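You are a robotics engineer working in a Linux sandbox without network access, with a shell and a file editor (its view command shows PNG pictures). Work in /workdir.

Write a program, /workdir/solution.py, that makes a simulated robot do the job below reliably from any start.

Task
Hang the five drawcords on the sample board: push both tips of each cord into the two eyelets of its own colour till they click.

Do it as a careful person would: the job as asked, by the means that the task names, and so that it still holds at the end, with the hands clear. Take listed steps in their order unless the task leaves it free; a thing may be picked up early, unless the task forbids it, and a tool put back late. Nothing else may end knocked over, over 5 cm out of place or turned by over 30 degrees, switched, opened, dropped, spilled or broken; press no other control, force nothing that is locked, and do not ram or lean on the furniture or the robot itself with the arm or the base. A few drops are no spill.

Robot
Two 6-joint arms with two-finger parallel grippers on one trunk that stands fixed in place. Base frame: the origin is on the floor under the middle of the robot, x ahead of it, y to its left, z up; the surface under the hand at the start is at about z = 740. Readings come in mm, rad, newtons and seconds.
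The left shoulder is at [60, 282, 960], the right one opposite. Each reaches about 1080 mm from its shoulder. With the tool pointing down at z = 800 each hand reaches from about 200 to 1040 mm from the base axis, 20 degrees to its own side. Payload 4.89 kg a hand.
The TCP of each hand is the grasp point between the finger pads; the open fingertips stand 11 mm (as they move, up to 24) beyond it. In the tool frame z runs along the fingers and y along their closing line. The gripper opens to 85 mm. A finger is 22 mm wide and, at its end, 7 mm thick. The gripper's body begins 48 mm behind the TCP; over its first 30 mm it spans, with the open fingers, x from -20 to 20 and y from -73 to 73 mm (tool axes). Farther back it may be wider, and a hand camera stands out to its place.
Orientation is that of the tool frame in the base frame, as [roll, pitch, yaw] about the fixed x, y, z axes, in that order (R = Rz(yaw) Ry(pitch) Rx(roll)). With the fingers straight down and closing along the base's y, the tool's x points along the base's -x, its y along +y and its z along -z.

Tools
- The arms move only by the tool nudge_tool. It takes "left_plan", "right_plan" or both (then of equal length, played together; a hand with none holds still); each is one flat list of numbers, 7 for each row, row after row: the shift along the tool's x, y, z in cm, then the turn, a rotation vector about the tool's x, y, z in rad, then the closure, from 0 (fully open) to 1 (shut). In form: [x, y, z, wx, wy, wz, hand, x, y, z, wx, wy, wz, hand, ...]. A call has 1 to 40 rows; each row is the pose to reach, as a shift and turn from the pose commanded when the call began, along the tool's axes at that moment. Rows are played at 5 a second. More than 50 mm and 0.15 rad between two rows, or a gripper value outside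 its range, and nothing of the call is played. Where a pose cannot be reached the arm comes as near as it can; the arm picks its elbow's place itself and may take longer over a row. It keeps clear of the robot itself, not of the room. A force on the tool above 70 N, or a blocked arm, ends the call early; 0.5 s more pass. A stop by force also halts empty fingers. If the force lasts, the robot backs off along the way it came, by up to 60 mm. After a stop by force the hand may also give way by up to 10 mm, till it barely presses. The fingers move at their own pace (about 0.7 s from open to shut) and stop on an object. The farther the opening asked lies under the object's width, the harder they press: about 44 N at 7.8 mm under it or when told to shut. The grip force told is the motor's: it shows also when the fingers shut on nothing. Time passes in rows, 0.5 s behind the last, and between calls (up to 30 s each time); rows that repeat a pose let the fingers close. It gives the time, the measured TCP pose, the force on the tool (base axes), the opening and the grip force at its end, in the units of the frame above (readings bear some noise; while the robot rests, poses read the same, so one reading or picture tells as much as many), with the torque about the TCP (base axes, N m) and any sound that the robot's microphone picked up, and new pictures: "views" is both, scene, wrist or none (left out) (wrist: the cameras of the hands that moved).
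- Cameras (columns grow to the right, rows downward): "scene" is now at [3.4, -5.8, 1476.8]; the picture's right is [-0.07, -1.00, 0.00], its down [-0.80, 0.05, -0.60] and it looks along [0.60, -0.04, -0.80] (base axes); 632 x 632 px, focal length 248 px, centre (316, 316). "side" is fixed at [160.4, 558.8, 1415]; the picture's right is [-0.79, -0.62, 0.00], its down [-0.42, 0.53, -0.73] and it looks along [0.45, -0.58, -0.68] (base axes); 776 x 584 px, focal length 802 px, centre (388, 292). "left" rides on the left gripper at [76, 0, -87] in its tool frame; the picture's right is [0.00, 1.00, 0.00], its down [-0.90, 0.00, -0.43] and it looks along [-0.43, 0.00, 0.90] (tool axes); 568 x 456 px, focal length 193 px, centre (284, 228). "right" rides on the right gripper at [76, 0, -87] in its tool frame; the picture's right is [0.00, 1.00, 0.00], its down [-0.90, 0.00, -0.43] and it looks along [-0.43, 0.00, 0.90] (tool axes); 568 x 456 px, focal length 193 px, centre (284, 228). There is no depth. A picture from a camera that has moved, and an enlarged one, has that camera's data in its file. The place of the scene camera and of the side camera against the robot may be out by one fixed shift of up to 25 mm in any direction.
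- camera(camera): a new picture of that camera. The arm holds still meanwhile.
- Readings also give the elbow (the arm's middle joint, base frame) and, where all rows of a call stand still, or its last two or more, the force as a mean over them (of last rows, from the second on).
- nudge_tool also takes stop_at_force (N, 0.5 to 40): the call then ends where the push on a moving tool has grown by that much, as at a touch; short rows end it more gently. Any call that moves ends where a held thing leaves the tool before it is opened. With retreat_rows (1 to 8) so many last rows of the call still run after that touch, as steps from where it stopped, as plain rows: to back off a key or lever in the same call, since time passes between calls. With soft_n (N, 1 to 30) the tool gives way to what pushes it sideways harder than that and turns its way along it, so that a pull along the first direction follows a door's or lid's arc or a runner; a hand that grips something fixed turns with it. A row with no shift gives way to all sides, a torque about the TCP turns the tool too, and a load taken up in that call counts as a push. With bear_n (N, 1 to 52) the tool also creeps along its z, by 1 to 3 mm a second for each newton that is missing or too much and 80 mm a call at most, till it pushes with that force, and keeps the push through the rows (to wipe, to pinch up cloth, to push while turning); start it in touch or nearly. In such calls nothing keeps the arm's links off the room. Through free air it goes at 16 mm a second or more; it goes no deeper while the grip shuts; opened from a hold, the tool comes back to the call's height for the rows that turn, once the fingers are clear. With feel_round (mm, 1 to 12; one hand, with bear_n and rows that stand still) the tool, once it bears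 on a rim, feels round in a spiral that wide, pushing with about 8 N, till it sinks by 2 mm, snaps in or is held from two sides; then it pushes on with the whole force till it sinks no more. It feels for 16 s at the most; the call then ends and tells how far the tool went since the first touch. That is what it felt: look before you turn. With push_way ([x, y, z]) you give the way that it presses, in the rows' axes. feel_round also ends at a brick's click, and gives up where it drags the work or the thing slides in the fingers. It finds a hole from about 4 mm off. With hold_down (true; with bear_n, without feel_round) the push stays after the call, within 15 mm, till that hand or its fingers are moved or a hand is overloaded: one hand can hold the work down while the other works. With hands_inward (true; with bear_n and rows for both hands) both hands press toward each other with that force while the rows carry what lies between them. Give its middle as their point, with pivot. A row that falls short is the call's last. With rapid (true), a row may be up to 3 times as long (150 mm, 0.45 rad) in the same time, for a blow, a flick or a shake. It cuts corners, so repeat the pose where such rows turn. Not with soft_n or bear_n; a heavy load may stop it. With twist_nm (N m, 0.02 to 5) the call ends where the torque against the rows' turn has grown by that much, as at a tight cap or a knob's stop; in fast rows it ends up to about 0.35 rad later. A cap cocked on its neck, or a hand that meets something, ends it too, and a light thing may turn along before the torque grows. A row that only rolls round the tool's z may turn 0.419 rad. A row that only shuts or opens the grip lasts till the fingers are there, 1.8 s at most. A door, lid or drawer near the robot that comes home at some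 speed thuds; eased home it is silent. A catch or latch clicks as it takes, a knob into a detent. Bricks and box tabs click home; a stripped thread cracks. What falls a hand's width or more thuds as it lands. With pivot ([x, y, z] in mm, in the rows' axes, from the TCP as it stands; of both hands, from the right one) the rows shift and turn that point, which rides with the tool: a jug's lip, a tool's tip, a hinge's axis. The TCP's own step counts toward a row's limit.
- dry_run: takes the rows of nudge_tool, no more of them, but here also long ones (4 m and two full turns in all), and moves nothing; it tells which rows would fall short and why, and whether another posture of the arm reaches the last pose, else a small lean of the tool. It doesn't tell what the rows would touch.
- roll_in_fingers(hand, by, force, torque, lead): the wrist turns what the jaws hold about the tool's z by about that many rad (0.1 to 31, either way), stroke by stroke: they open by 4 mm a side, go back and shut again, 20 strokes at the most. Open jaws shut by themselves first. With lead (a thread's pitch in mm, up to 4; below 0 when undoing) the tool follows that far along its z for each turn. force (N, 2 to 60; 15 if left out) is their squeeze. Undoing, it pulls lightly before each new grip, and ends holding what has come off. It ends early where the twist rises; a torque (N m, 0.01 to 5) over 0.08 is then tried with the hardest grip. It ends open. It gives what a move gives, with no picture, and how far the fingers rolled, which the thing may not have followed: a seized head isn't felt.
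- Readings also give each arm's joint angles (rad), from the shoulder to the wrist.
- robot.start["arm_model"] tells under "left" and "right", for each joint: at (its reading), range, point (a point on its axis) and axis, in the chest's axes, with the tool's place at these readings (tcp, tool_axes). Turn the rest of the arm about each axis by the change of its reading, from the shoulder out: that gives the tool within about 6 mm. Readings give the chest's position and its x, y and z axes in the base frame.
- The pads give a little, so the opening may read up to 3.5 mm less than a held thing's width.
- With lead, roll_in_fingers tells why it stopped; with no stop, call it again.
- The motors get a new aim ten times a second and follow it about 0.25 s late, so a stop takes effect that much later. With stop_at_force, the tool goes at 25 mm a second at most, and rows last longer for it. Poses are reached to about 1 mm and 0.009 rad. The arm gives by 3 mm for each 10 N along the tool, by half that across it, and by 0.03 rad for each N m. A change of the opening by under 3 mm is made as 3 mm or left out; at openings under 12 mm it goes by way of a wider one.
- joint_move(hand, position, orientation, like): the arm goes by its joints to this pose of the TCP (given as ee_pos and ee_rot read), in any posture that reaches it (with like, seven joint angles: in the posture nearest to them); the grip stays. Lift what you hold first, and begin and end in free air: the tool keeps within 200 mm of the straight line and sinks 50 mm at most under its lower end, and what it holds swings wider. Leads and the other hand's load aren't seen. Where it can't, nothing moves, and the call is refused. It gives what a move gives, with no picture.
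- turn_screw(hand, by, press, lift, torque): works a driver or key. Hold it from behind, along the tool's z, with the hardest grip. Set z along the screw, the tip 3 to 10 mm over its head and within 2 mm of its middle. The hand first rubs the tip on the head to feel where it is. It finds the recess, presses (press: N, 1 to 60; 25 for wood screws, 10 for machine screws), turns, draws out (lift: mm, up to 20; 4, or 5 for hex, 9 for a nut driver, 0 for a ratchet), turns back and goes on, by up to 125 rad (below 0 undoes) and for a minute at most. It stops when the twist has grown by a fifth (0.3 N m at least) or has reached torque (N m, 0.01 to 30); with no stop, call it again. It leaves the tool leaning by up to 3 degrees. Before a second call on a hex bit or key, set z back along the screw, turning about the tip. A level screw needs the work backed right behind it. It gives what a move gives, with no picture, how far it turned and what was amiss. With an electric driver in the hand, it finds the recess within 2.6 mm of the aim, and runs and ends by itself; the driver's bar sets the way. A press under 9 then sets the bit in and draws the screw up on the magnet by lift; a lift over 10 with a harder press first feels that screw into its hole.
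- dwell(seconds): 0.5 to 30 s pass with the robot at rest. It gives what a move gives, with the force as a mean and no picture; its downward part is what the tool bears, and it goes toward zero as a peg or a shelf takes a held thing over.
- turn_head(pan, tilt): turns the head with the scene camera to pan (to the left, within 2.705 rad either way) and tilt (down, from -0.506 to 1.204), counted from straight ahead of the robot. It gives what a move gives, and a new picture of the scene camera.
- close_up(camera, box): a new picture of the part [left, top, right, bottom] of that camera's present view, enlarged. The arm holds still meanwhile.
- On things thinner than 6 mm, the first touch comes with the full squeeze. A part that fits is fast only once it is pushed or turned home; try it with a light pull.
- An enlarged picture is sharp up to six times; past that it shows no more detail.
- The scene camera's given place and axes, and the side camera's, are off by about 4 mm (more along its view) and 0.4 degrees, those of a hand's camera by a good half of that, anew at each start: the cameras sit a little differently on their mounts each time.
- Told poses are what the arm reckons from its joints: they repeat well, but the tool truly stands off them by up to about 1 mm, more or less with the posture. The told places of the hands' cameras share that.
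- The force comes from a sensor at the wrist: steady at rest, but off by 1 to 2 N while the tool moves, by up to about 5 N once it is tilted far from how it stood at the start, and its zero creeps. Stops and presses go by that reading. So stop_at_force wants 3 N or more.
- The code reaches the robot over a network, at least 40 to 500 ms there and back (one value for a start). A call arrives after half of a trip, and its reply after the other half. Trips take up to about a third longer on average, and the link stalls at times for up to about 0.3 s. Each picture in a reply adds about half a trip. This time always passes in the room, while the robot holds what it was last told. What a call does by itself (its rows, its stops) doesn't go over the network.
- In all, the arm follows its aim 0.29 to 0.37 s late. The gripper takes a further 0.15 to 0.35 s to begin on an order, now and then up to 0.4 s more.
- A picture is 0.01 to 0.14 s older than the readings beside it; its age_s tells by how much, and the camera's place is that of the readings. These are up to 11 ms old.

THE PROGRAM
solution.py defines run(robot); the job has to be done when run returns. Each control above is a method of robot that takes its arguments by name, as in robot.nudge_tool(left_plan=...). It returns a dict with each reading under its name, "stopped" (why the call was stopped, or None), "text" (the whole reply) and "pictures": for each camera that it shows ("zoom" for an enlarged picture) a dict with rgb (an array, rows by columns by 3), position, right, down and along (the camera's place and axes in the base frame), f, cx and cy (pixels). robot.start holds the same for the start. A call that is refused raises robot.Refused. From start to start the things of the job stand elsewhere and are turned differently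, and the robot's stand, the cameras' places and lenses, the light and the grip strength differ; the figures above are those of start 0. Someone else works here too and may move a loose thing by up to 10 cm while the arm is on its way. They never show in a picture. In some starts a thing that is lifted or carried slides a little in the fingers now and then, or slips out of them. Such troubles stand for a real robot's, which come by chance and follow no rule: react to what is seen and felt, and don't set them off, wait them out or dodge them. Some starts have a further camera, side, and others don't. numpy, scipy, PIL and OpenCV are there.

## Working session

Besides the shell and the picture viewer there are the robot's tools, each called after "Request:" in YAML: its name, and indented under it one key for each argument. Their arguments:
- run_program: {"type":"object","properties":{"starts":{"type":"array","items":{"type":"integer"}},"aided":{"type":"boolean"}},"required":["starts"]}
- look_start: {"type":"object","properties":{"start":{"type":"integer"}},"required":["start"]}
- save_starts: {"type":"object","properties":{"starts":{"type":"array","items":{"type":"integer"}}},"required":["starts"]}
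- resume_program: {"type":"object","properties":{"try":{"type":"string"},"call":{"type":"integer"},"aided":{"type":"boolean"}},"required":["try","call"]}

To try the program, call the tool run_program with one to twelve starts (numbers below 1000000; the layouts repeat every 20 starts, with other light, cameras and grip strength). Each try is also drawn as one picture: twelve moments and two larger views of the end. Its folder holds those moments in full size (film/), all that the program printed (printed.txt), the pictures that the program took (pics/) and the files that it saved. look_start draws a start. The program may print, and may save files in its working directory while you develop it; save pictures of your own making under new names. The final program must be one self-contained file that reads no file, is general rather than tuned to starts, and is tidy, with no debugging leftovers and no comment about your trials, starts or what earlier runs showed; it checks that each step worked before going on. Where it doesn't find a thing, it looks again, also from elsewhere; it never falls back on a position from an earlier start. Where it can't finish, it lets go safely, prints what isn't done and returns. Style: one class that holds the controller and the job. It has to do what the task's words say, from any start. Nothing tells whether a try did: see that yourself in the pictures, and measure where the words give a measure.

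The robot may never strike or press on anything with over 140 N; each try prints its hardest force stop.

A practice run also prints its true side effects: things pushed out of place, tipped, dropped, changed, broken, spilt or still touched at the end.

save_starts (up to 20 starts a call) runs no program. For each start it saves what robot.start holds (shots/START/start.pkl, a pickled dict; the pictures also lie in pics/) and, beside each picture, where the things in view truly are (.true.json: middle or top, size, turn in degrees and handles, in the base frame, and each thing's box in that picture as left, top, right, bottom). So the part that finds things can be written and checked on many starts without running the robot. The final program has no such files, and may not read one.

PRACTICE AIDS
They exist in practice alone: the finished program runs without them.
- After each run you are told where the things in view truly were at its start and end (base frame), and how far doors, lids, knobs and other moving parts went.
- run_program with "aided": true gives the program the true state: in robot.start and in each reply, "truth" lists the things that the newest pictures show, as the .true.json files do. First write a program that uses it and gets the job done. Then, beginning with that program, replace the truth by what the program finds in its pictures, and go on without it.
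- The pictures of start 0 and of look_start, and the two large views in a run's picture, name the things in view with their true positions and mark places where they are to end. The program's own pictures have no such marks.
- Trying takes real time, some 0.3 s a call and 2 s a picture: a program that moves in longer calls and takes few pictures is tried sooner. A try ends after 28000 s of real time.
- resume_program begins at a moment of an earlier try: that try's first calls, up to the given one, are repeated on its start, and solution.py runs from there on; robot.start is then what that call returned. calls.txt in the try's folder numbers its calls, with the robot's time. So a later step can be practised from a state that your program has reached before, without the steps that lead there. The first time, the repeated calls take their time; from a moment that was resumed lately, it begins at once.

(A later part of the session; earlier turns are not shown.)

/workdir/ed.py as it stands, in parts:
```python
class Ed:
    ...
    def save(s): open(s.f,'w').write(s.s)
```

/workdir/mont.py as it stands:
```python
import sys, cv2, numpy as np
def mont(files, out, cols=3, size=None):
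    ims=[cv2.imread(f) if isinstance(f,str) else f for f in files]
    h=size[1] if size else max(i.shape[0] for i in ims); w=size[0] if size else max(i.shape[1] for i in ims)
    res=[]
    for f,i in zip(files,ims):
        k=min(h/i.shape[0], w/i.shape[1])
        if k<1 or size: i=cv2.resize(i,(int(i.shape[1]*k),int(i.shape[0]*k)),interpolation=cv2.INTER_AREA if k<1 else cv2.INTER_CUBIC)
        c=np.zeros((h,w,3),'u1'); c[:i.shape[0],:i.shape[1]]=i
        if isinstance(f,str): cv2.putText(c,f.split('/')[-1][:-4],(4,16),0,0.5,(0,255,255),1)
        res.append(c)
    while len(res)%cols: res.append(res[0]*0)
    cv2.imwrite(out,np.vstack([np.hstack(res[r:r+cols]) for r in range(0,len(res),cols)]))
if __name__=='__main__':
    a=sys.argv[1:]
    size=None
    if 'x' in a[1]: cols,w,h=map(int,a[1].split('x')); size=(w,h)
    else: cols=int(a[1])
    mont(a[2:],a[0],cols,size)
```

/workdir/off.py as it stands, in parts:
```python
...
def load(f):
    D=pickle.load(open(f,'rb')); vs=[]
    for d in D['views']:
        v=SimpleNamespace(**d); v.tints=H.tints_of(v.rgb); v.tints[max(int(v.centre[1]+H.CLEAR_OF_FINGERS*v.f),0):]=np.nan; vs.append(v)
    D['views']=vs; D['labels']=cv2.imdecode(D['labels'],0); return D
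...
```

```bash
cd /workdir && sed -n 420,800p hanger.py
```

```text
        self.tilt = 0.0  # how far the held tip points upward when the fingers point straight down
        self.refuge = None  # the spot where a held tip is to be put back if its step fails
        self.misses = []  # the spots where a grasp failed
        self.target = None  # the colour that is being hung
        self.laid = set()  # the colours that were laid aside since a first tip was last taken
        self.unruly = set()  # the colours whose cords may be kinked, so that their tips need not lie flat
        self.balks = 0  # how often in a row a tip has failed to click
        self.idle = 0  # how many surveys in a row have shown no cord that can be taken
        self.combs = [0] * len(COLOURS)  # how often each cord has been combed since its first tip was plugged

    # Motion

    def pose(self, hand):
        position = np.array(self.readings[hand + "_ee_pos"])
        angles = Rotation.from_matrix(self.axes(hand) @ DOWN).as_euler("ZYX")
        middle = heading(hand, position)
        return np.array([*position, middle + (angles[0] - middle + np.pi) % (2 * np.pi) - np.pi, *angles[1:]])

    def axes(self, hand):
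        return Rotation.from_euler("xyz", self.readings[hand + "_ee_rot"]).as_matrix()

    def opening(self, hand):
        return self.readings[hand + "_gripper_width"]

    def holds(self, hand):
        return self.closure[hand] == SHUT and self.opening(hand) > 1.5

    def heard(self, sound):
        return any(line.startswith("heard") and sound in line for line in self.readings["text"].splitlines())

    def play(self, rows, **options):
        """Play up to 40 poses for each hand in one call."""
        plans = {}
        for hand, poses in rows.items():
            position, axes = self.pose(hand)[:3], self.axes(hand)
            plans[hand + "_plan"] = [
                float(value) for pose in poses for value in (
                    *((pose[:3] - position) @ axes / 10.0),
                    *Rotation.from_matrix(axes.T @ tool_axes(pose)).as_rotvec(), self.closure[hand])]
        self.readings = self.robot.nudge_tool(**plans, **options)
        self.snapped |= self.heard("snap")
        if self.heard("pop") and self.target is not None:
            self.clicked -= set(self.eyelets_of(self.target))

    def rows_through(self, hand, path, step):
        rows = [self.pose(hand)]
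        for pose in path:
            change = pose - rows[-1]
            count = int(max(np.linalg.norm(change[:3]) / step, np.linalg.norm(change[3:]) / 0.12)) + 1
            rows += list(np.linspace(rows[-1], pose, count + 1)[1:])
        return rows[1:]

    def move(self, paths, step=40.0):
        """Take the hands together through their lists of poses, at most step mm a row."""
        rows = {hand: self.rows_through(hand, path, step) for hand, path in paths.items() if path}
        length = max(map(len, rows.values()), default=0)
        rows = {hand: poses + poses[-1:] * (length - len(poses)) for hand, poses in rows.items()}
        for first in range(0, length, 40):
            part = {hand: poses[first:first + 40] for hand, poses in rows.items()}
            self.play(part)
            if self.readings["stopped"]:
                raise RuntimeError(f"a move was stopped: {self.readings['stopped']}")
            if any(np.linalg.norm(self.pose(hand)[:3] - poses[-1][:3]) > 12.0 for hand, poses in part.items()):
                raise RuntimeError("a hand fell short of where it was sent")

    def feel(self, hand, pose, force, step=3.0):
        """Go slowly toward a pose; true if a touch ended the move."""
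        self.play({hand: self.rows_through(hand, [pose], step)[:40]}, stop_at_force=force)
        return bool(self.readings["stopped"])

    def set_fingers(self, hand, closure):
        self.closure[hand] = closure
        self.play({hand: [self.pose(hand)]})

    def rise(self, hand, z):
        """The way straight up to a height."""
        pose = self.pose(hand)
        levels = np.linspace(pose[2], z, max(int(np.ceil((z - pose[2] - 3.0) / 80.0)), 0) + 1)[1:]
        return [upright(hand, pose, level, pose[3]) for level in levels]

    def rest(self, hand):
        """The way to where a hand waits while the other works."""
        return self.rise(hand, HOVER_Z) + [np.array([470.0, 330.0 * SIDES[hand], SURVEY_Z, 0.0, 0.0, 0.0])]

    # Seeing

    def lens_of(self, hand, picture):
        """A hand camera's full view in the tool frame."""
        axes = self.axes(hand)
        return SimpleNamespace(
            position=(np.array(picture["position"]) - self.readings[hand + "_ee_pos"]) @ axes,
            axes=axes.T @ np.column_stack([picture[name] for name in ("right", "down", "along")]),
            f=picture["f"], centre=np.array([picture["cx"], picture["cy"]]), size=picture["rgb"].shape[1::-1])

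    def look(self, hand, points, with_fingers=False):
        """A hand camera's view, enlarged to take in the given points."""
        lens, axes = self.lens[hand], self.axes(hand)
        pixels = project(lens, (points.reshape(-1, 3) - self.pose(hand)[:3]) @ axes)
        bottom = lens.size[1] if with_fingers else lens.centre[1] + CLEAR_OF_FINGERS * lens.f
        pixels = pixels.clip(0, (lens.size[0], bottom))
        box = [int(value) for value in (*pixels.min(axis=0), *pixels.max(axis=0))]
        picture = self.robot.close_up(camera=hand, box=box)["pictures"]["zoom"]
        view = SimpleNamespace(
            rgb=picture["rgb"], tints=tints_of(picture["rgb"]), position=picture["position"] + axes @ self.mount[hand],
            axes=np.column_stack([picture[name] for name in ("right", "down", "along")]),
            f=picture["f"], centre=np.array([picture["cx"], picture["cy"]]) - 0.5)
        view.tints[max(int(view.centre[1] + CLEAR_OF_FINGERS * view.f), 0):] = np.nan
        return view

    def calibrate(self, hand):
        """Find where the hand's camera truly sits, from the open fingers."""
        for _ in range(4):
            tcp, axes = self.pose(hand)[:3], self.axes(hand)
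            view = self.look(hand, tcp + lattice([FINGER_SIDE], [-56, 56], [-18, 22]) @ axes.T, with_fingers=True)
            error = mount_error(view, tcp, axes, self.opening(hand))
            if error is not None:
                self.mount[hand] = error
                return
            self.move({hand: [self.pose(hand) - (30.0, 0, 0, 0, 0, 0)]})

    def locate_board(self):
        """Find the board from high up, then measure it by its eyelets from near by."""
        for hand, x, y in (("right", 500, -20), ("left", 500, 60), ("right", 440, -120), ("left", 600, 0)):
            self.move({other: self.rest(other) for other in SIDES})
            self.move({hand: [np.array([x, y, 1060.0, 0.0, -0.45, 0.0])]})
            found = find_panels(self.look(hand, lattice([520, 950], [-380, 380], [TABLE_Z, TABLE_Z + BOARD_HEIGHT])))
            if found is None:
                continue
            rough, self.order = found
            self.move({hand: [np.array([*placed(rough, (-140.0, 0.0, 170.0)), rough[2], -0.65, 0.0])]})
            view = self.look(hand, placed(rough, lattice([0.0], [-230, 230], [0.0, BOARD_HEIGHT])))
            self.board = fit_eyelets(view, rough)
            if self.board is not None:
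                return
        raise RuntimeError("the sample board was not found")

    def map_area(self, hand, along, across):
        """Look at a rectangle given in the board's frame and enter it in the table map."""
        view = self.look(hand, placed(self.board, lattice(along, across, [0.0, EYELET_HEIGHT])))
        self.enter(view, outline(placed(self.board, lattice(along, across))))
        return view

    def enter(self, view, area):
        labels = table_labels(view, self.board)
        fresh = (labels != UNSEEN) & (area | (self.labels == UNSEEN))
        self.labels[fresh] = labels[fresh]

    def stand_over(self, along, lean):
        """Bring both cameras over the table; after a survey that led to nothing, to other places."""
        along, across = along - 25.0 * self.idle, 170.0 + 25.0 * self.idle
        self.move({hand: self.rise(hand, HOVER_Z) + [
            np.array([*placed(self.board, (along, across * side)), SURVEY_Z, self.board[2], -lean, 0.0])]
            for hand, side in SIDES.items()})

    def survey(self):
        """Map the table before the board, and behind it too if a cord is missing, and see which eyelets are filled."""
        self.labels[:] = UNSEEN
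        expected, self.filled = self.filled | self.clicked, set()
        self.stand_over(-140.0, -0.25)
        views = [self.map_area(hand, (-510, -230), (0, 380 * side)) for hand, side in SIDES.items()]
        if self.edge is None:
            self.edge = max(table_edge(view, self.board) for view in views)
        self.stand_over(-140.0, 0.1)
        for hand, side in SIDES.items():
            view = self.map_area(hand, (-230, 50), (0, 380 * side))
            self.filled |= {k for k in range(len(EYELETS))
                            if EYELETS[k, 1] * side > 0 and self.tip_share(view, k) > (0.35 if k in expected else 0.8)}
        self.clicked &= self.filled
        self.read_map()
        if any(colour not in self.cords or not find_tips(self.cords[colour]) for colour in self.pending()):
            self.stand_over(-20.0, 0.35)
            for hand, side in SIDES.items():
                self.map_area(hand, (20, 320), (0, 340 * side))
            self.read_map()

    def tip_share(self, view, eyelet):
        """How much of a barrel in this eyelet the view shows; a cord that lies across it hides a part."""
        barrel = lattice(np.arange(-20.0, -9.0), np.arange(-3.0, 4.0), [0.0])[:, :, 0]
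        labels = classify(rectify(view, view.tints, placed(self.board, EYELETS[eyelet] + barrel)))
        return (labels == self.order[eyelet // 2]).mean()

    def read_map(self):
        """Work out from the table map where the loose cords lie and how high things stand."""
        self.labels[self.strip((-900, self.edge), (-900, 900))] = UNSEEN
        taken = (self.labels != BARE) & (self.labels != UNSEEN)
        bulky = grown(opened(~opened(~taken, 1), 13), 7)
        self.heights = np.where(opened(taken, 1), LOW, 0.0)
        self.heights[bulky] = BULKY
        wide = opened(bulky | (self.labels == UNSEEN), 35)
        self.heights[bulky & wide & self.strip((BOARD_DEPTH + 40, 900), (-900, 900))] = TALL
        for eyelet in self.filled:
            self.heights[self.strip((-70, 0), EYELETS[eyelet, 1] + (-TIP_RADIUS, TIP_RADIUS))] = BULKY
        self.heights[self.strip((0, BOARD_DEPTH), (-BOARD_LENGTH / 2, BOARD_LENGTH / 2))] = BOARD_HEIGHT
        cords = {colour: find_cord((self.labels == colour) & ~bulky) for colour in self.pending()}
        self.cords = {colour: cord for colour, cord in cords.items() if cord is not None}

    # Planning

    def strip(self, along, across):
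        """A table map of a rectangle given in the board's frame."""
        return outline(placed(self.board, lattice(along, across)))

    def eyelets_of(self, colour):
        """The colour's left and right eyelet."""
        return 2 * self.order.index(colour), 2 * self.order.index(colour) + 1

    def pending(self):
        return [colour for colour in self.order if not self.clicked.issuperset(self.eyelets_of(colour))]

    def is_anchored(self, colour):
        return not self.filled.isdisjoint(self.eyelets_of(colour))

    def lane(self, colour):
        """A table map of where the colour's cord will hang."""
        middle = EYELETS[list(self.eyelets_of(colour)), 1].mean()
        return self.strip((-LOOP_LENGTH, 0), (middle - LOOP_WIDTH / 2, middle + LOOP_WIDTH / 2))

    def comb_line(self, eyelet):
        """Where the cord leaves a tip in this eyelet, and where combing it ends."""
        root, end = placed(self.board, EYELETS[eyelet, :2] + [(-BARREL_LENGTH, 0.0), COMB_END])
        return root, np.maximum(end, (0.0, -WORK_WIDTH))

    def room(self, colour):
        """A table map of what hanging the colour takes: its lane, and the way to where its free tip comes down."""
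        left, right = self.eyelets_of(colour)
        if colour in self.unruly:
            return self.lane(colour) | grown(outline(np.array([self.comb_line(left), self.comb_line(right)])), 35)
        along, across = EYELETS[left, :2] + FREE_TIP
        return self.lane(colour) | self.strip((along - 50, along + 50), (across - 45, across + 50))

    def hands_for(self, colour):
        """The hands that reach the colour's eyelets, the nearer one first."""
        eyelets = placed(self.board, EYELETS[list(self.eyelets_of(colour))])
        hands = sorted(SIDES, key=lambda hand: -SIDES[hand] * eyelets[:, 1].mean())
        return [hand for hand in hands if reaches(hand, eyelets).all()] or hands[:1]

    def grasps(self, colour, hand, by_tip):
        """The spots where the hand can take a cord by a tip, or else by its bare length, best first."""
        cord = self.cords.get(colour)
        if cord is None:
            return []
        if not by_tip:
            spots = [spot + (0, 0, flip) for spot in pinch_spots(cord)
                     for flip in ((0, np.pi) if np.cos(spot[2]) > 0 else (np.pi, 0))]
        elif self.combs[colour]:
            spots = [np.append(middle, self.board[2]) for middle in find_barrels(cord)]
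        else:
            spots = [np.append(placed(tip, (-HOLD_BACK - 2.0, 0.0)), tip[2]) for tip in find_tips(cord)]
        heights = self.heights_beside(colour) if by_tip and colour in self.unruly else self.heights
        spots = [np.append(spot[:2], wrist_yaw(hand, spot)) for spot in spots
                 if reaches(hand, spot) and self.misses_at(spot) < 2]
        return [spot for spot in spots if hand_fits(heights, spot, 2 * TIP_RADIUS if by_tip else 8.0)]

    def misses_at(self, spot):
        return sum(np.linalg.norm(spot[:2] - miss[:2]) < 10.0 for miss in self.misses)

    def heights_beside(self, colour):
        """How high things stand, but for this cord."""
        return np.where(grown(self.cords[colour], 8) & (self.heights == LOW), 0.0, self.heights)

    def tip_grasps(self, colour):
        """Each (hand, spot) that takes one of the cord's tips and can bring it to its eyelet."""
        return [(hand, spot) for hand in self.hands_for(colour) for spot in self.grasps(colour, hand, True)]

    def lies_under(self, colour):
        """The cords that seem to lie across this one: it shows in pieces and they touch it."""
        cord = self.cords[colour]
        _, pieces = cv2.connectedComponents(cord.astype(np.uint8))
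        if (np.bincount(pieces[cord]) > 100).sum() < 2:
            return set()
        near = grown(cord, 2)
        return {other for other, cells in self.cords.items() if other != colour and (cells & near).sum() > 10}

    def in_the_way(self, colour):
        """The loose cords that lie in a colour's room or across its cord, the uppermost first."""
        room = self.room(colour)
        others = {other for other, cells in self.cords.items() if other != colour and (cells & room).sum() > 40}
        others = {other for other in others | self.lies_under(colour) if not self.is_anchored(other)}
        return sorted(others, key=lambda other: len(self.lies_under(other)))

    def bends_right(self, colour, spot):
        """Whether the cord lies to the right of this tip, as it does for the tip that belongs on the left."""
        cells = (np.argwhere(self.cords[colour]) + MAP_ORIGIN - spot[:2]) @ turn(spot[2])[:2, :2]
        return cells[:, 1].sum() < 0.0

    def folds_right(self, colour, spot):
        """Whether the cord leaves the barrel at this spot toward the right."""
        beside = patch((-24, -4), (8, 22))
        left, right = (sample(self.cords[colour], placed(spot, beside * (1, side))).sum() for side in (1, -1))
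        return right >= left

    def parking_spot(self, colour, hand):
        """The cost and the best place to lay a cord aside: the spot of its middle, with the yaw toward its tips."""
        pending = self.pending()
        cost = 6.0 * grown((self.heights > 0) & ~grown(self.cords[colour], 3), 10)
        barred = grown((self.heights > LOW) | (self.labels == UNSEEN), 25) | self.strip((-70, 900), (-900, 900))
        cost += 100.0 * barred
        for other in self.order:
            if other not in pending:
                cost += 30.0 * grown(self.lane(other), 15)
            elif pending.index(other) < pending.index(colour):
                cost += (40.0 if other == self.target else 3.0) * grown(self.room(other), 10)
        places = placed(self.board, patch((-460, -80), (-340, 340), 15.0))
        places = places[reaches(hand, places)]
        shape = np.vstack([patch((-10, 50), (-60, 60), 10.0), patch((60, 170), (-95, 95), 10.0)])
        brink = self.strip((-900, self.edge + 15.0), (-900, 900))
        options = []
        for yaw in self.board[2] + np.radians(np.arange(0, 360, 30)):
            left_tips = places + placed((0, 0, yaw), (130, 70))
            flipped_tips = places[:, None] + placed((0, 0, yaw), [(-140, -70), (-140, 70)])
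            total = (sample(cost, places[:, None] + placed((0, 0, yaw), shape)).mean(axis=1)
                     + 0.3 * sample(cost, places[:, None] + placed((0, 0, yaw), shape + (50, 0))).mean(axis=1)
                     + 5.0 * ~np.any([reaches(owner, left_tips) for owner in self.hands_for(colour)], axis=0)
                     + 50.0 * ~reaches(hand, places + placed((0, 0, yaw), (SLANT * 170, 0)))
                     + 50.0 * sample(brink, flipped_tips).any(axis=1)
                     + 0.1 * (1.0 - np.cos(yaw - self.board[2])))
            options.append((total.min(), np.append(places[total.argmin()], yaw)))
        return min(options, key=lambda option: option[0])

    # Handling

    def aim(self, hand, colour, spot, by_tip):
        """Hover over a spot and look from near by, till the hand stands over a place where it can take the cord."""
        self.move({partner(hand): self.rest(partner(hand)),
                   hand: [upright(hand, spot, z, spot[2]) for z in (HOVER_Z + 100.0, HOVER_Z)]})
        for _ in range(3):
            window = placed(spot, lattice([-90, 40], [-75, 75], [0.0]))
            area = outline(window)
            self.enter(self.look(hand, window), area)
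            self.read_map()
            self.cords[colour] = np.where(area, self.labels == colour, self.cords.get(colour, False))
            spots = [seen for seen in self.grasps(colour, hand, by_tip) if sample(area, seen)
                     and np.linalg.norm(seen[:2] - spot[:2]) < 50.0 and abs(seen[2] - spot[2]) < 1.2]
            if not spots:
                break
            for seen in spots:
                if np.linalg.norm(seen[:2] - spot[:2]) < 12.0 and abs(seen[2] - spot[2]) < 0.3:
                    return seen
            spot = spots[0]
            self.move({hand: [upright(hand, spot, HOVER_Z, spot[2])]})
        raise RuntimeError(f"the {COLOURS[colour]} cord can't be taken where it was seen")

    def sight(self, hand, colour, spot):
        """Look at a tip from above and from the sides; gives the spot to take it, its height there and its tilt."""
        walls = np.where(self.heights > BOARD_HEIGHT, self.heights, 0.0)

        def serves(pose):
            camera = pose[:3] + tool_axes(pose) @ self.lens[hand].position
            return (-190.0 < SIDES[hand] * pose[1] < 360.0 and hand_fits(walls, pose[[0, 1, 3]], 0.0)
                    and (pose[:2] - spot[:2]) @ turn(spot[2])[:2, 0] > -8.0
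                    and not sample(grown(behind_board(camera, self.board), 20), spot))

        views = []
        for stands in (((0, -160), (100, -140), (0, -90)), ((0, 0), (100, 0)), ((0, 160), (100, 140), (0, 90))):
            pose = next(filter(serves, (upright(hand, at, HOVER_Z, spot[2]) for at in placed(spot, stands))), None)
            if pose is not None:
                over = [] if views else [upright(hand, pose, HOVER_Z + 100.0, spot[2])]
                self.move({partner(hand): self.rest(partner(hand)), hand: over + [pose]})
                views.append(self.look(hand, placed(spot, lattice([-55, 55], [-55, 55], [0, 40]))))
        tip = fit_tip(views, colour, spot) if len(views) > 1 else None
        if tip is None or not -1.2 < tip[4] < 0.72:
            raise RuntimeError(f"the {COLOURS[colour]} cord's tip can't be taken as it lies")
        spot = np.append(tip[:2], wrist_yaw(hand, tip[[0, 1, 3]]))
        self.move({hand: [upright(hand, spot, HOVER_Z, spot[2])]})
        return spot, tip[2] - TABLE_Z, tip[4]

    def pick(self, hand, colour, spot, by_tip):
        """Take a cord at about this spot, by a tip's barrel or else by its bare length.

        A tip that may not lie flat is first measured in space, and the hand leans to take it squarely.
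        """
        self.closure[hand] = AJAR
        doubtful = by_tip and (colour in self.unruly or self.balks or self.misses_at(spot))
        self.misses.append(spot)
        spot, height, tilt = (self.sight(hand, colour, spot) if doubtful
                              else (self.aim(hand, colour, spot, by_tip), TIP_RADIUS, 0.0))
        pitch = np.clip(np.clip(tilt, -0.08, 0.08) - tilt, -0.55, 0.7)
        if doubtful and not hand_fits(self.heights_beside(colour), spot, 2 * TIP_RADIUS, pitch):
            raise RuntimeError(f"the hand has no room at the {COLOURS[colour]} cord's tip")
        grip = np.array([*placed(spot, (0.0, 0.0, height)), spot[2], pitch, 0.0])
        fingers = np.append(tool_axes(grip)[:, 2], (0.0, 0.0, 0.0))
```

```bash
cd /workdir && sed -n 800,1130p hanger.py
```

```text
        fingers = np.append(tool_axes(grip)[:, 2], (0.0, 0.0, 0.0))
        touch = FINGER_LENGTH - (height - FINGER_SIDE * abs(np.sin(pitch))) / np.cos(pitch)

        def standoff():
            return (grip - self.pose(hand)) @ fingers

        self.move({hand: [grip - (touch + lift) * fingers for lift in (70.0, 20.0)]})
        highest = max(touch + 2.5, FINGER_LENGTH - 3.5) if by_tip else touch + 6.0
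        if not self.feel(hand, grip - (touch - 6.0) * fingers, 4.0) or standoff() > highest:
            raise RuntimeError("the fingers did not come down on the table")
        level = standoff() + 1.0
        self.grip_z, self.tilt = TABLE_Z + TIP_RADIUS + level, tilt + pitch
        self.move({hand: [grip - level * fingers]})
        self.set_fingers(hand, SHUT)
        if not (10.0 < self.opening(hand) < 13.5 if by_tip else 1.5 < self.opening(hand) < 6.0):
            self.set_fingers(hand, AJAR)
            raise RuntimeError(f"the fingers missed the {COLOURS[colour]} cord")
        self.misses.pop()

    def lay(self, hand, end, trail, drop):
        """Lift the held cord clear, then bring it down this far on a slant to a pose, so that it trails out behind."""
        top = upright(hand, end[:2] + placed((0, 0, trail), (SLANT * drop, 0.0)), end[2] + drop, end[3])
        self.move({hand: self.rise(hand, CARRY_Z) + [upright(hand, top, CARRY_Z, top[3]), top]}, step=30.0)
        self.readings = self.robot.dwell(seconds=1.0)  # a cord that still leans would be pushed ahead
        self.check_hold(hand)
        self.move({hand: [end]}, step=20.0)
        self.check_hold(hand)

    def check_hold(self, hand):
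        if not self.holds(hand):
            raise RuntimeError("the cord slipped out of the fingers")

    def let_go(self, hand):
        self.set_fingers(hand, AJAR)
        self.move({hand: self.rise(hand, HOVER_Z)})

    def put_down(self, hand):
        """Set what the hand holds on the table, clear of the board and the hung cords, and let go."""
        pose, spot = self.pose(hand), self.refuge
        if spot is None:
            along, across = (pose[:2] - self.board[:2]) @ turn(self.board[2])[:2, :2]
            spot = np.append(placed(self.board, (min(along, -LOOP_LENGTH - 20.0), across)), pose[3])
        if pose[2] > self.grip_z + 10.0:
            high = max(pose[2], self.grip_z + 70.0)
            back = placed(self.board, (-max(PIN_LENGTH + 10.0 - self.gap(hand), 0.0), 0.0)) - self.board[:2]
            self.move({hand: [upright(hand, pose[:2] + back, z, pose[3]) for z in (pose[2], high)]
                       + [upright(hand, spot, z, spot[2]) for z in (high, self.grip_z + 25.0)]}, step=20.0)
            self.feel(hand, upright(hand, spot, self.grip_z, spot[2]), 4.0)
        self.let_go(hand)

    def at_eyelet(self, hand, eyelet, gap, above=0.0):
        """The pose that holds a tip in line with an eyelet, with this gap between its barrel and the board."""
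        place = placed(self.board, EYELETS[eyelet] - (HOLD_BACK + gap, 0, 0))
        return upright(hand, place, self.grip_z + EYELET_HEIGHT - TIP_RADIUS + above, self.board[2])

    def gap(self, hand):
        """How far the held barrel is from the board."""
        return (self.board[:2] - self.pose(hand)[:2]) @ turn(self.board[2])[:2, 0] - HOLD_BACK

    def plug(self, hand, eyelet):
        """Push the held tip straight into an eyelet till it clicks.

        A pin that misses is felt into the hole. One that then sticks lies aslant in the fingers, the way that
        it missed, and the hand leans to make up for that.
        """
        hole, ahead = placed(self.board, EYELETS[eyelet]), turn(self.board[2])[:, 0]
        grip = np.array([0.0, 0.0, self.grip_z - TABLE_Z - TIP_RADIUS])
        pin = grip - (HOLD_BACK + PIN_LENGTH) * np.array([np.cos(self.tilt), 0.0, np.sin(self.tilt)])  # in tool axes
        lean, spreads, expected = self.tilt, [4.0, 9.0], pin[2]

        def sunk(depth):
            pose = np.array([0.0, 0.0, 0.0, self.board[2], lean, 0.0])
            pose[:3] = hole + depth * ahead - tool_axes(pose) @ pin
            return pose

        def offset():
            return self.pose(hand)[:3] + self.axes(hand) @ pin - hole

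        self.snapped = False
        self.balks += 1
        while -0.65 < lean < 0.2:
            self.move({hand: [sunk(-5.0)]}, step=8.0)
            self.feel(hand, sunk(3 * PIN_LENGTH), 22.0)
            if not self.snapped and offset() @ ahead > PIN_LENGTH / 2:
                self.feel(hand, sunk(3 * PIN_LENGTH), 40.0)
            if self.snapped:
                self.clicked.add(eyelet)
                self.balks = 0
                return
            self.check_hold(hand)
            depth = offset() @ ahead
            self.move({hand: [self.pose(hand) - np.append((depth + 5.0) * ahead, (0.0, 0.0, 0.0))]}, step=8.0)
            if abs(pin[2] - expected) > 1.5:
                lean -= 0.13 * np.sign(pin[2] - expected)
            elif spreads:
                self.play({hand: [self.pose(hand)] * 3}, bear_n=8.0, feel_round=spreads.pop(0), push_way=[-1, 0, 0])
                if offset() @ ahead > depth + 1.0:
                    pin -= (offset() - offset() @ ahead * ahead) @ self.axes(hand)
            else:
                break
        raise RuntimeError("the tip did not click into its eyelet")

    def straddle(self, hand, eyelet):
        """Bring the fingers down on both sides of a tip that is in an eyelet."""
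        self.closure[hand] = AJAR
        self.grip_z = TABLE_Z + FINGER_LENGTH + 1.5
        self.move({partner(hand): self.rest(partner(hand)),
                   hand: [self.at_eyelet(hand, eyelet, 1.0, above) for above in (150.0, 35.0)]})
        if self.feel(hand, self.at_eyelet(hand, eyelet, 1.0), 5.0):
            raise RuntimeError("the fingers met something beside the eyelet")

    def unfold(self, hand, eyelet):
        """Sweep the cord behind a straddled tip into line with it, pinch it there and draw it lightly taut.

        False if the sweep was blocked. A cord that arches runs above the pads and is not pinched.
        """
        self.set_fingers(hand, WIDE)
        self.feel(hand, self.at_eyelet(hand, eyelet, 2.0, -12.0), 10.0, step=4.0)
        reached = self.pose(hand)[2] - self.at_eyelet(hand, eyelet, 0.0)[2]
        for gap, above in ((12.0, reached), (55.0, -39.0), (85.0, -39.0)):
            if self.feel(hand, self.at_eyelet(hand, eyelet, gap, above), 12.0, step=4.0):
                return False
        self.set_fingers(hand, SHUT)
        if self.holds(hand) and not self.feel(hand, self.at_eyelet(hand, eyelet, 85.0, -11.0), 5.0, step=5.0):
            self.feel(hand, self.at_eyelet(hand, eyelet, 112.0, -11.0), 3.0, step=0.7)
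        return True

    def withdraw(self, hand, slack):
        """Take the fingers off a cord that hangs on the board; going toward it first frees one that is hooked."""
        self.set_fingers(hand, WIDE)
        low = self.pose(hand) + (0.0, 0.0, 6.0, 0.0, 0.0, 0.0)
        for distance in (slack, 40.0, 40.0):
            low[:2] = placed(low[[0, 1, 3]], (np.clip(self.gap(hand) - 30.0, 0.0, distance), 0.0))
            self.move({hand: [low]}, step=10.0)
            if not self.feel(hand, upright(hand, low, HOVER_Z + 60.0, low[3]), 4.0, step=5.0):
                return
        raise RuntimeError("the cord is caught on a finger")

    def comb(self, hand, colour, eyelet):
        """Let a cord that hangs by one tip run through the fingers along the table, and draw it taut on the way.

        This takes out its bends, opens a fold at its free tip and leaves that tip on the open table.
        """
        root, end = self.comb_line(eyelet)
        length, yaw = np.linalg.norm(end - root), np.arctan2(*(root - end)[::-1])

        def draw(distance, force, step):
            return self.feel(hand, upright(hand, placed((*root, yaw), (-distance, 0.0)), self.grip_z, yaw), force, step)

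        def drawn():
            return np.linalg.norm(self.pose(hand)[:2] - root)

        def slide(closure, distance):
            self.set_fingers(hand, closure)
            return any(not draw(distance, 6.0, 5.0) for _ in range(4))

        self.combs[colour] += 1
        self.balks = 0
        self.misses.clear()
        self.straddle(hand, eyelet)
        through = self.unfold(hand, eyelet)
        if through:
            draw(drawn() - 12.0, 4.0, 5.0)
            slide(LOOSE, 0.57 * length)
            self.set_fingers(hand, SHUT)
            if self.holds(hand):
                draw(drawn() + 30.0, 3.0, 0.8)
            through = slide(SNUG, length)
        self.withdraw(hand, 0.0 if through else 45.0)

    def hang_first(self, hand, colour, spot):
        """Plug one tip into the eyelet from which its cord bends toward the other, and lay the rest out before it."""
        self.laid.clear()
        self.pick(hand, colour, spot, True)
        goes_right = self.folds_right if colour in self.unruly else self.bends_right
        side = 1 if goes_right(colour, self.pose(hand)[[0, 1, 3]]) else -1
        eyelet = self.eyelets_of(colour)[0 if side > 0 else 1]
        self.lay(hand, self.at_eyelet(hand, eyelet, PIN_LENGTH + 12.0), self.board[2] + np.pi + 0.2 * side, 200.0)
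        self.plug(hand, eyelet)
        self.let_go(hand)

    def hang_second(self, hand, colour, spot, eyelet):
        """Bring the free tip of a half-hung cord round to the other eyelet and plug it."""
        self.pick(hand, colour, spot, True)
        start, end = self.pose(hand), self.at_eyelet(hand, eyelet, PIN_LENGTH + 20.0, above=25.0)
        self.refuge = start[[0, 1, 3]]
        lifted = start + 0.1 * (end - start) + (0.0, 0.0, 50.0, 0.0, 0.0, 0.0)
        self.move({hand: [lifted, end, self.at_eyelet(hand, eyelet, PIN_LENGTH + 12.0)]}, step=25.0)
        self.check_hold(hand)
        self.plug(hand, eyelet)
        if colour in self.unruly:
            self.unfold(hand, eyelet)
            self.withdraw(hand, 60.0)
        else:
            self.let_go(hand)

    def unplug(self, hand, eyelet):
        """Draw a tip out of its eyelet and put it on the table."""
        self.straddle(hand, eyelet)
        self.set_fingers(hand, SHUT)
        self.clicked.discard(eyelet)
        self.filled.discard(eyelet)
        self.check_hold(hand)
        self.move({hand: [self.at_eyelet(hand, eyelet, PIN_LENGTH + 10.0)]}, step=4.0)
        self.put_down(hand)

    def lay_aside(self, colour):
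        """Pinch a cord near its middle and lay it where it hinders least; false if no hand can take it."""
        options = [(*self.parking_spot(colour, hand), hand, spots[0])
                   for hand in SIDES if (spots := self.grasps(colour, hand, False))]
        if not options:
            return False
        _, goal, hand, spot = min(options, key=lambda option: option[0] - 0.002 * SIDES[option[2]] * option[3][1])
        self.pick(hand, colour, spot, False)
        pinch = self.pose(hand)[[0, 1, 3]]
        yaw = wrist_yaw(hand, goal + (0, 0, np.pi / 2 if self.bends_right(colour, pinch) else -np.pi / 2))
        self.lay(hand, upright(hand, goal, self.grip_z + 15.0, yaw), goal[2], 170.0)
        self.feel(hand, upright(hand, goal, self.grip_z + 1.0, yaw), 4.0)
        self.let_go(hand)
        self.laid.add(colour)
        self.balks = 0
        return True

    # The job

    def make_room(self, colour):
        """Lay aside a cord that is in this colour's way; false if there is none that can be."""
        return any(self.lay_aside(other) for other in self.in_the_way(colour) if other not in self.laid)

    def finish_cord(self, colour):
        """Go on with a cord that has a tip in an eyelet: plug the other, or else comb it, or else draw it out again."""
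        left, right = self.eyelets_of(colour)
        hand = self.hands_for(colour)[0]
        loose = [eyelet for eyelet in (left, right) if eyelet in self.filled - self.clicked]
        done, free = (left, right) if left in self.clicked else (right, left)
        grasps = self.tip_grasps(colour) if self.combs[colour] or colour not in self.unruly else []
        if loose:
            self.unplug(hand, loose[0])
        elif grasps and self.balks < 2:
            self.hang_second(grasps[0][0], colour, grasps[0][1], free)
        elif self.combs[colour] < 4:
            self.unruly.add(colour)
            if not self.make_room(colour):
                self.comb(hand, colour, done)
        else:
            self.unplug(hand, done)

    def begin_cord(self, colour):
        """Make room for a cord, or make a tip easy to take, or else plug that tip; false if nothing can be done.

        A folded tip goes first, since combing starts there. Otherwise it is the tip that belongs on the left.
        """
        cord = self.cords[colour]
        self.combs[colour] = 0
        if any(is_folded(cord, np.append(placed(tip, (-HOLD_BACK - 2.0, 0.0)), tip[2])) for tip in find_tips(cord)):
            self.unruly.add(colour)
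        if self.make_room(colour):
            return True
        grasps = self.tip_grasps(colour)
        folded = [grasp for grasp in grasps if is_folded(cord, grasp[1])]
        best = ([grasp for grasp in folded if self.folds_right(colour, grasp[1])] or folded
                or [grasp for grasp in grasps if self.bends_right(colour, grasp[1])])
        grasps = best or grasps
        handy = self.balks < 2 and (best or grasps and colour in self.laid)
        if not handy and self.lay_aside(colour):
            return True
        if grasps:
            self.hang_first(grasps[0][0], colour, grasps[0][1])
        return bool(grasps)

    def step(self):
        """Do the next thing; false if there is none.

        Cords are hung from left to right, so that free tips land clear of those that hang.
        """
        self.refuge = None
        for self.target in self.pending():
            if self.is_anchored(self.target):
                self.finish_cord(self.target)
                return True
        for self.target in self.pending():
            if self.target in self.cords and self.begin_cord(self.target):
                return True
        self.misses.clear()
        return False

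    def free_hands(self):
        """After a setback, leave nothing held and both hands above the work."""
        for hand in SIDES:
            for action in (self.put_down if self.holds(hand) else self.let_go, self.let_go):
                try:
                    action(hand)
                    break
                except (RuntimeError, self.robot.Refused) as trouble:
                    print(f"While freeing the {hand} hand: {trouble}")

    def hang_all(self):
        """Survey and step till all cords hang, or till there is no way on."""
        for _ in range(MAX_STEPS):
            try:
                self.survey()
                if not self.pending():
                    return
                self.idle = 0 if self.step() else self.idle + 1
                if self.idle > MAX_IDLE:
                    return
            except (RuntimeError, self.robot.Refused) as trouble:
                print(f"Setback: {trouble}")
                self.free_hands()

    def run(self):
        try:
            self.move({hand: self.rest(hand) for hand in SIDES})
            for hand in SIDES:
                self.calibrate(hand)
            self.locate_board()
        except (RuntimeError, self.robot.Refused) as trouble:
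            print(f"Not done: no cord is hung, since {trouble}")
            return
        self.hang_all()
        if self.pending():
            print("Not done: not hung by both tips:", ", ".join(COLOURS[colour] for colour in self.pending()))
        else:
            print("All five cords are hung.")


def run(robot):
    CordHanger(robot).run()
```

```bash
cd /workdir && cat dev.py off.py lab.py brief.sh build.sh ed.py; ls shots | wc -l; ls runs/064_start258
```

```text
# ---- development hooks
import sys, time, pickle, traceback
np.set_printoptions(precision=2, suppress=True, linewidth=200)
PAL=np.array([[0,0,255],[0,220,255],[255,80,0],[255,255,255],[0,0,0],[60,90,130],[0,200,0],[128,0,128]],'u1')
LOG=None
def log(*a): print(*a,file=LOG,flush=True)
def draw(s,marks=()):
    im=PAL[s.labels].copy(); im[s.heights>LOW]=(im[s.heights>LOW]*0.5+(0,100,0)).astype('u1')
    for c,m in s.cords.items():
        im[grown(m,3)&~grown(m,2)]=(PAL[c]*0.5+60).astype('u1')
    for sp,col in marks:
        a=(sp[:2]-MAP_ORIGIN)[::-1]; b=(placed(sp,(35.0,0))-MAP_ORIGIN)[::-1]
        cv2.circle(im,tuple(a.astype(int)),9,col,1); cv2.line(im,tuple(a.astype(int)),tuple(b.astype(int)),col,2)
    return np.ascontiguousarray(im[::-1,::-1][60:,130:-130])
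class Dev(CordHanger):
    n=0; calls=0; ns=0; limit=1e9
    def play(s,rows,**o):
        super().play(rows,**o); r=s.readings; s.calls+=1
        extra=[l for l in r['text'].split('\n') if not l.startswith(('left','right','clock','chest','head'))]
        for h in rows:
            log('   ',s.calls,r['clock'],h[0],len(rows[h]),s.pose(h),'err',(s.pose(h)-rows[h][-1])[:3],'F',r[h+'_contact_force'],'w',r[h+'_gripper_width'],o or '',(r['stopped'] or '')[14:70],[e[:70] for e in extra if e and not e.startswith('stopped')] or '')
    def look(s,hand,points,**k):
        s.calls+=1; v=super().look(hand,points,**k); s.views.append({k:x for k,x in vars(v).items() if k!='tints'}); return v
    views=[]
    def survey(s):
        s.ns+=1
        if s.ns>s.limit: raise SystemError('limit')
        s.views=[]; t=time.process_time(); super().survey()
        log('SURVEY',s.ns,'call',s.calls,'t',s.readings['clock'],'cpu %.1f'%(time.process_time()-t),'filled',sorted(s.filled),'clicked',len(s.clicked),'edge',s.edge,{COLOURS[c]:int(m.sum()) for c,m in s.cords.items()})
        s.marks=[(t,(255,0,255)) for c,m in s.cords.items() for t in find_tips(m)]
        cv2.imwrite('map%02d.png'%s.ns,draw(s,s.marks))
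        pickle.dump(dict(views=s.views,board=s.board,order=s.order,filled=s.filled,clicked=s.clicked,labels=cv2.imencode('.png',s.labels)[1],target=s.target),open('survey%02d.pkl'%s.ns,'wb'))
    def pick(s,hand,colour,spot,by_tip):
        log('  PICK',hand,COLOURS[colour],spot,'tip' if by_tip else 'pinch','target',COLOURS[s.target])
        s.marks.append((spot,(0,255,0))); cv2.imwrite('map%02d.png'%s.ns,draw(s,s.marks))
        try: super().pick(hand,colour,spot,by_tip)
        except RuntimeError:
            cv2.imwrite('miss%02d.png'%s.ns,draw(s,s.marks)); raise
    def sight(s,hand,colour,spot):
        k=len(s.views)
        try: r=super().sight(hand,colour,spot)
        finally: pickle.dump([dict(colour=colour,spot=spot,views=s.views[k:])],open('tip%02d.pkl'%s.ns,'wb'))
        log('  SIGHT yaw %d h %.1f tilt %d'%(np.degrees(r[0][2]),r[1],np.degrees(r[2]))); return r
    def lay(s,hand,end,trail,*a):
        log('  LAY',end,round(trail,2)); s.calls+=1; super().lay(hand,end,trail,*a)
    def plug(s,hand,eyelet):
        t=s.readings['clock']
        try: super().plug(hand,eyelet)
        finally: log('  PLUG',hand,eyelet,eyelet in s.clicked,'t %.1f'%(s.readings['clock']-t),'seat',s.pose(hand)-s.at_eyelet(hand,eyelet,0.0))
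    def snap(s,hand,pt,tag,r=120):
        s.n+=1; s.calls+=1; v=CordHanger.look(s,hand,pt+lattice([-r,r],[-r,r],[-30,40])); cv2.imwrite('r%02d_%s.png'%(s.n,tag),v.rgb[:,:,::-1])
    def unfold(s,hand,eyelet):
        r=super().unfold(hand,eyelet); log('  UNFOLD',s.holds(hand),'' if eyelet in s.clicked else 'POPPED'); return r
    def comb(s,hand,colour,eyelet):
        log('  COMB',hand,eyelet); super().comb(hand,colour,eyelet); log('  end',(s.pose(hand)[:2]-placed(s.board,EYELETS[eyelet])[:2]).round())
    def finish_cord(s,colour):
        k=min(s.filled&set(s.eyelets_of(colour)))
        for t in find_tips(s.cords[colour]) if colour in s.cords else []:
            log('  FREE',COLOURS[colour],k,(t[:2]-placed(s.board,EYELETS[k])[:2]).round(),round(np.degrees(t[2])))
        return super().finish_cord(colour)
    def unplug(s,hand,eyelet):
        log('  UNPLUG',hand,eyelet); super().unplug(hand,eyelet)
    def free_hands(s):
        log('  SETBACK',sys.exc_info()[1]); super().free_hands()
    def locate_board(s):
        ok=super().locate_board(); log('BOARD',s.board,s.order,s.mount); return ok
def run(robot):
    global LOG
    LOG=open('log.txt','w'); d=Dev(robot); d.limit=LIMIT
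    try: d.run()
    except SystemError: print('limit')
    except Exception: traceback.print_exc(file=LOG); LOG.flush(); raise
    print('surveys',d.ns,'clock',d.readings['clock'])
import pickle,glob,importlib,numpy as np,cv2
from types import SimpleNamespace
import hanger as H
from mont import mont
np.set_printoptions(precision=2,suppress=True,linewidth=200)
PAL=np.array([[0,0,255],[0,220,255],[255,80,0],[255,255,255],[0,0,0],[60,90,130],[0,200,0],[128,0,128]],'u1')
def load(f):
    D=pickle.load(open(f,'rb')); vs=[]
    for d in D['views']:
        v=SimpleNamespace(**d); v.tints=H.tints_of(v.rgb); v.tints[max(int(v.centre[1]+H.CLEAR_OF_FINGERS*v.f),0):]=np.nan; vs.append(v)
    D['views']=vs; D['labels']=cv2.imdecode(D['labels'],0); return D
def hanger(D,edge=-490):
    s=H.CordHanger.__new__(H.CordHanger)
    s.board,s.order,s.filled,s.clicked,s.labels,s.edge,s.misses=D['board'],D['order'],set(D['filled']),set(D['clicked']),D['labels'].copy(),edge,[]
    s.target=D['target']; s.laid=set(); s.balks=0; s.unruly=set(); s.combs=[0]*5
    s.read_map(); return s
def crop(s,c,r=120,k=3):
    im=PAL[s.labels].copy(); im[s.heights>H.LOW]=(im[s.heights>H.LOW]*0.5+(0,100,0)).astype('u1')
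    i=(np.array(c[:2])-H.MAP_ORIGIN).astype(int)
    return cv2.resize(im[max(i[0]-r,0):i[0]+r,i[1]-r:i[1]+r][::-1,::-1],None,fx=k,fy=k,interpolation=cv2.INTER_NEAREST)
def tipdata(fs):
    out=[]
    for f in fs:
        for T in pickle.load(open(f,'rb')):
            vs=[]
            for d in T['views']:
                v=SimpleNamespace(**d); v.tints=H.tints_of(v.rgb); v.tints[max(int(v.centre[1]+H.CLEAR_OF_FINGERS*v.f),0):]=np.nan; vs.append(v)
            T['views']=vs; out.append(T)
    return out
def around(v,p,r=42,n=220,img=None):
    c=H.project(v,p); k=v.f*r/((p-v.position)@v.axes[:,2])
    g=H.lattice(np.linspace(-k,k,n),np.linspace(-k,k,n))[...,::-1]+c
    return cv2.remap(v.rgb[:,:,::-1] if img is None else img,g[...,0].astype('f4'),g[...,1].astype('f4'),cv2.INTER_LINEAR), (lambda q:(H.project(v,q)-c+k)/(2*k)*(n-1))
import sys
from off import *
ims=[]
for a in sys.argv[1:]:
    r,n,i=a.split(':'); v=load(glob.glob(f'runs/{r}')[0]+'/survey%02d.pkl'%int(n))['views'][int(i)]
    k=max(int(v.centre[1]+H.CLEAR_OF_FINGERS*v.f),0)
    ims+= [v.rgb[:k,:,::-1].copy(),PAL[H.classify(v.tints)][:k]]
mont(ims,'view/b.png',4,(490,340))
#!/bin/sh
# usage: brief.sh run_dir [first map] : one line per step
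cd /workdir; python3 - "$@" <<'P'
import sys,re,glob
from mont import mont
d=sys.argv[1]; first=int(sys.argv[2]) if len(sys.argv)>2 else 1; last=int(sys.argv[3]) if len(sys.argv)>3 else 999
out={}; n=0
for l in open(d+'/log.txt'):
    w=l.split()
    if not w or w[0].isdigit() or w[0] in('LAY','BOARD'): continue
    if w[0]=='SURVEY': n=int(w[1]); out[n]='%d c%s'%(n,w[3]); continue
    l=re.sub(r'\s+',' ',l.strip()); l=re.sub(r' target \w+','',l); l=re.sub(r' seat.*','',l); l=re.sub(r'(\d)\.\d* ',r'\1 ',l)
    out[n]=out.get(n,'')+' | '+l[:60]
for k,v in out.items():
    if first<=k<=last: print(v)
mont(sorted(glob.glob(d+'/map*.png'))[first-1:last][:21],'view/a.png',7,(274,290))
P
#!/bin/sh
# usage: build.sh [survey limit] [extra file]
cd /workdir; (cat hanger.py dev.py; echo "LIMIT=${1:-40}"; [ -n "$2" ] && cat $2) > solution.py; python3 -m py_compile solution.py
class Ed:
    def __init__(s,f='hanger.py'): s.f=f; s.s=open(f).read()
    def rep(s,a,b):
        assert s.s.count(a)==1,(s.s.count(a),a)
        s.s=s.s.replace(a,b)
    def between(s,a,b,new):
        assert s.s.count(a)==1,(s.s.count(a),a)
        i=s.s.index(a); j=s.s.index(b,i); s.s=s.s[:i]+new+s.s[j:]
    def save(s): open(s.f,'w').write(s.s)
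200
calls.txt
film
film.png
log.txt
map01.png
map02.png
map03.png
map04.png
map05.png
map06.png
map07.png
map08.png
map09.png
map10.png
map11.png
map12.png
map13.png
map14.png
map15.png
map16.png
miss08.png
miss09.png
miss11.png
miss14.png
miss15.png
pics
printed.txt
solution.py
survey01.pkl
survey02.pkl
survey03.pkl
survey04.pkl
survey05.pkl
survey06.pkl
survey07.pkl
survey08.pkl
survey09.pkl
survey10.pkl
survey11.pkl
survey12.pkl
survey13.pkl
survey14.pkl
survey15.pkl
survey16.pkl
```

```bash
cd /workdir && cat > t11.py <<'E'
from off import *
from scipy import ndimage
def raw(rgb):
    log = np.log(cv2.GaussianBlur(rgb.astype(np.float32), (0, 0), 0.7) + 4.0)
    return np.dstack([log[..., 1], log[..., 0] - log[..., 1], log[..., 2] - log[..., 1]])
def mode(t):
    t=t.reshape(-1,3); e=np.arange(-1,1.001,0.02)
    h=np.histogram2d(t[:,1],t[:,2],(e,e))[0]; h=ndimage.gaussian_filter(h,2)
    i,j=np.unravel_index(h.argmax(),h.shape); m=np.array([e[i],e[j]])+0.01
    near=(abs(t[:,1:]-m)<0.1).all(1)
    return np.median(t[near],0),near.mean()
if __name__=='__main__':
  for r in ('064_start258','064_start363','064_start238','054_start91'):
    print(r)
    D=pickle.load(open(f'runs/{r}/survey01.pkl','rb'))
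    for d in D['views']: print('  ',d['rgb'].shape,np.round(d['position']),*mode(raw(d['rgb'])))
    S=glob.glob('shots/%s/start.pkl'%r.split('start')[1])
    if S:
        S=pickle.load(open(S[0],'rb'))
        for h in('left','right'): print('  start',h,*mode(raw(S['pictures'][h]['rgb'][:235])))
E
python3 t11.py
```

```text
064_start258
   (456, 568, 3) [ 548.  112. 1224.] [ 4.52  0.31 -0.34] 0.8461630528786755
   (456, 568, 3) [ 549. -226. 1224.] [ 4.3   0.63 -0.53] 0.7899833209785025
   (456, 568, 3) [ 518.  113. 1198.] [ 4.42  0.35 -0.39] 0.7492509883864591
   (456, 568, 3) [ 515. -226. 1201.] [ 4.13  0.67 -0.6 ] 0.8129555843834939
   (456, 568, 3) [ 620.  111. 1177.] [ 4.11  0.36 -0.43] 0.48149478008401286
   (456, 568, 3) [ 619. -226. 1176.] [ 4.03  0.68 -0.64] 0.629606035334816
  start left [ 4.46  0.35 -0.39] 0.898172010788133
  start right [ 4.19  0.65 -0.56] 0.5870916991309559
064_start363
   (456, 568, 3) [ 499.  160. 1219.] [ 4.42  0.28 -0.24] 0.8154767420311342
   (456, 568, 3) [ 501. -177. 1228.] [ 4.58  0.14 -0.14] 0.8014733135656041
   (456, 568, 3) [ 469.  160. 1196.] [ 4.36  0.31 -0.29] 0.7484131764269829
   (456, 568, 3) [ 468. -177. 1202.] [ 4.46  0.16 -0.18] 0.8476919631826044
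  start left [ 4.42  0.31 -0.29] 0.7390095894516032
  start right [ 4.55  0.15 -0.15] 0.7426805513934672
064_start238
   (456, 568, 3) [ 545.  113. 1227.] [ 4.41  0.34 -0.29] 0.6330808314801087
   (456, 568, 3) [ 547. -223. 1224.] [ 4.23  0.31 -0.27] 0.8118243451939708
   (456, 568, 3) [ 510.  114. 1203.] [ 4.49  0.42 -0.39] 0.7078854707190512
   (456, 568, 3) [ 514. -225. 1200.] [ 4.16  0.37 -0.35] 0.7911763343217197
  start left [ 4.55  0.39 -0.36] 0.8753670961941864
  start right [ 4.42  0.35 -0.33] 0.6503371291579263
054_start91
   (456, 568, 3) [ 545.  164. 1225.] [ 4.78  0.41 -0.5 ] 0.6518177044724487
   (456, 568, 3) [ 548. -177. 1225.] [ 4.16  0.39 -0.39] 0.5903524215468248
   (456, 568, 3) [ 513.  164. 1202.] [ 4.61  0.41 -0.49] 0.5697044106745738
   (456, 568, 3) [ 516. -177. 1201.] [ 4.54  0.48 -0.52] 0.8084190449715839
   (456, 568, 3) [ 616.  165. 1177.] [ 3.9   0.31 -0.38] 0.46898165307635287
   (456, 568, 3) [ 618. -178. 1178.] [ 3.93  0.4  -0.43] 0.5521180812947862
  start left [ 4.56  0.42 -0.51] 0.5523074617920287
  start right [ 4.46  0.46 -0.48] 0.5874962541204675
```

```bash
cd /workdir && cat > t12.py <<'E'
from t11 import *
rows=[]
for f in sorted(glob.glob('shots/*/start.pkl')):
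    S=pickle.load(open(f,'rb')); n=int(f.split('/')[1])
    for k,h in enumerate(('left','right')):
        m,sh=mode(raw(S['pictures'][h]['rgb'][:235])); rows.append((n,k,*m,sh))
R=np.array(rows); np.save('view/modes.npy',R)
for c,name in ((2,'light'),(3,'red'),(4,'blue'),(5,'share')):
    o=np.argsort(R[:,c]); print(name,np.percentile(R[:,c],[0,1,5,50,95,99,100])); print('  low',R[o[:6],:2].astype(int).tolist(),'high',R[o[-6:],:2].astype(int).tolist())
E
python3 t12.py
```

```text
light [4.07 4.16 4.24 4.42 4.66 4.8  5.11]
  low [[255, 1], [237, 1], [331, 1], [225, 0], [342, 0], [355, 1]] high [[358, 0], [311, 0], [241, 0], [354, 1], [282, 1], [315, 1]]
red [0.04 0.19 0.27 0.33 0.39 0.43 0.65]
  low [[282, 1], [315, 1], [354, 1], [363, 1], [352, 0], [218, 1]] high [[321, 1], [208, 1], [224, 0], [91, 1], [370, 0], [258, 1]]
blue [-0.56 -0.43 -0.39 -0.32 -0.24 -0.19 -0.04]
  low [[258, 1], [91, 0], [91, 1], [370, 0], [210, 0], [319, 1]] high [[221, 1], [314, 1], [363, 1], [354, 1], [315, 1], [282, 1]]
share [0.31 0.52 0.59 0.75 0.89 0.91 0.94]
  low [[354, 1], [282, 1], [315, 1], [205, 1], [285, 1], [296, 1]] high [[292, 0], [287, 0], [279, 0], [358, 0], [251, 0], [281, 0]]
```

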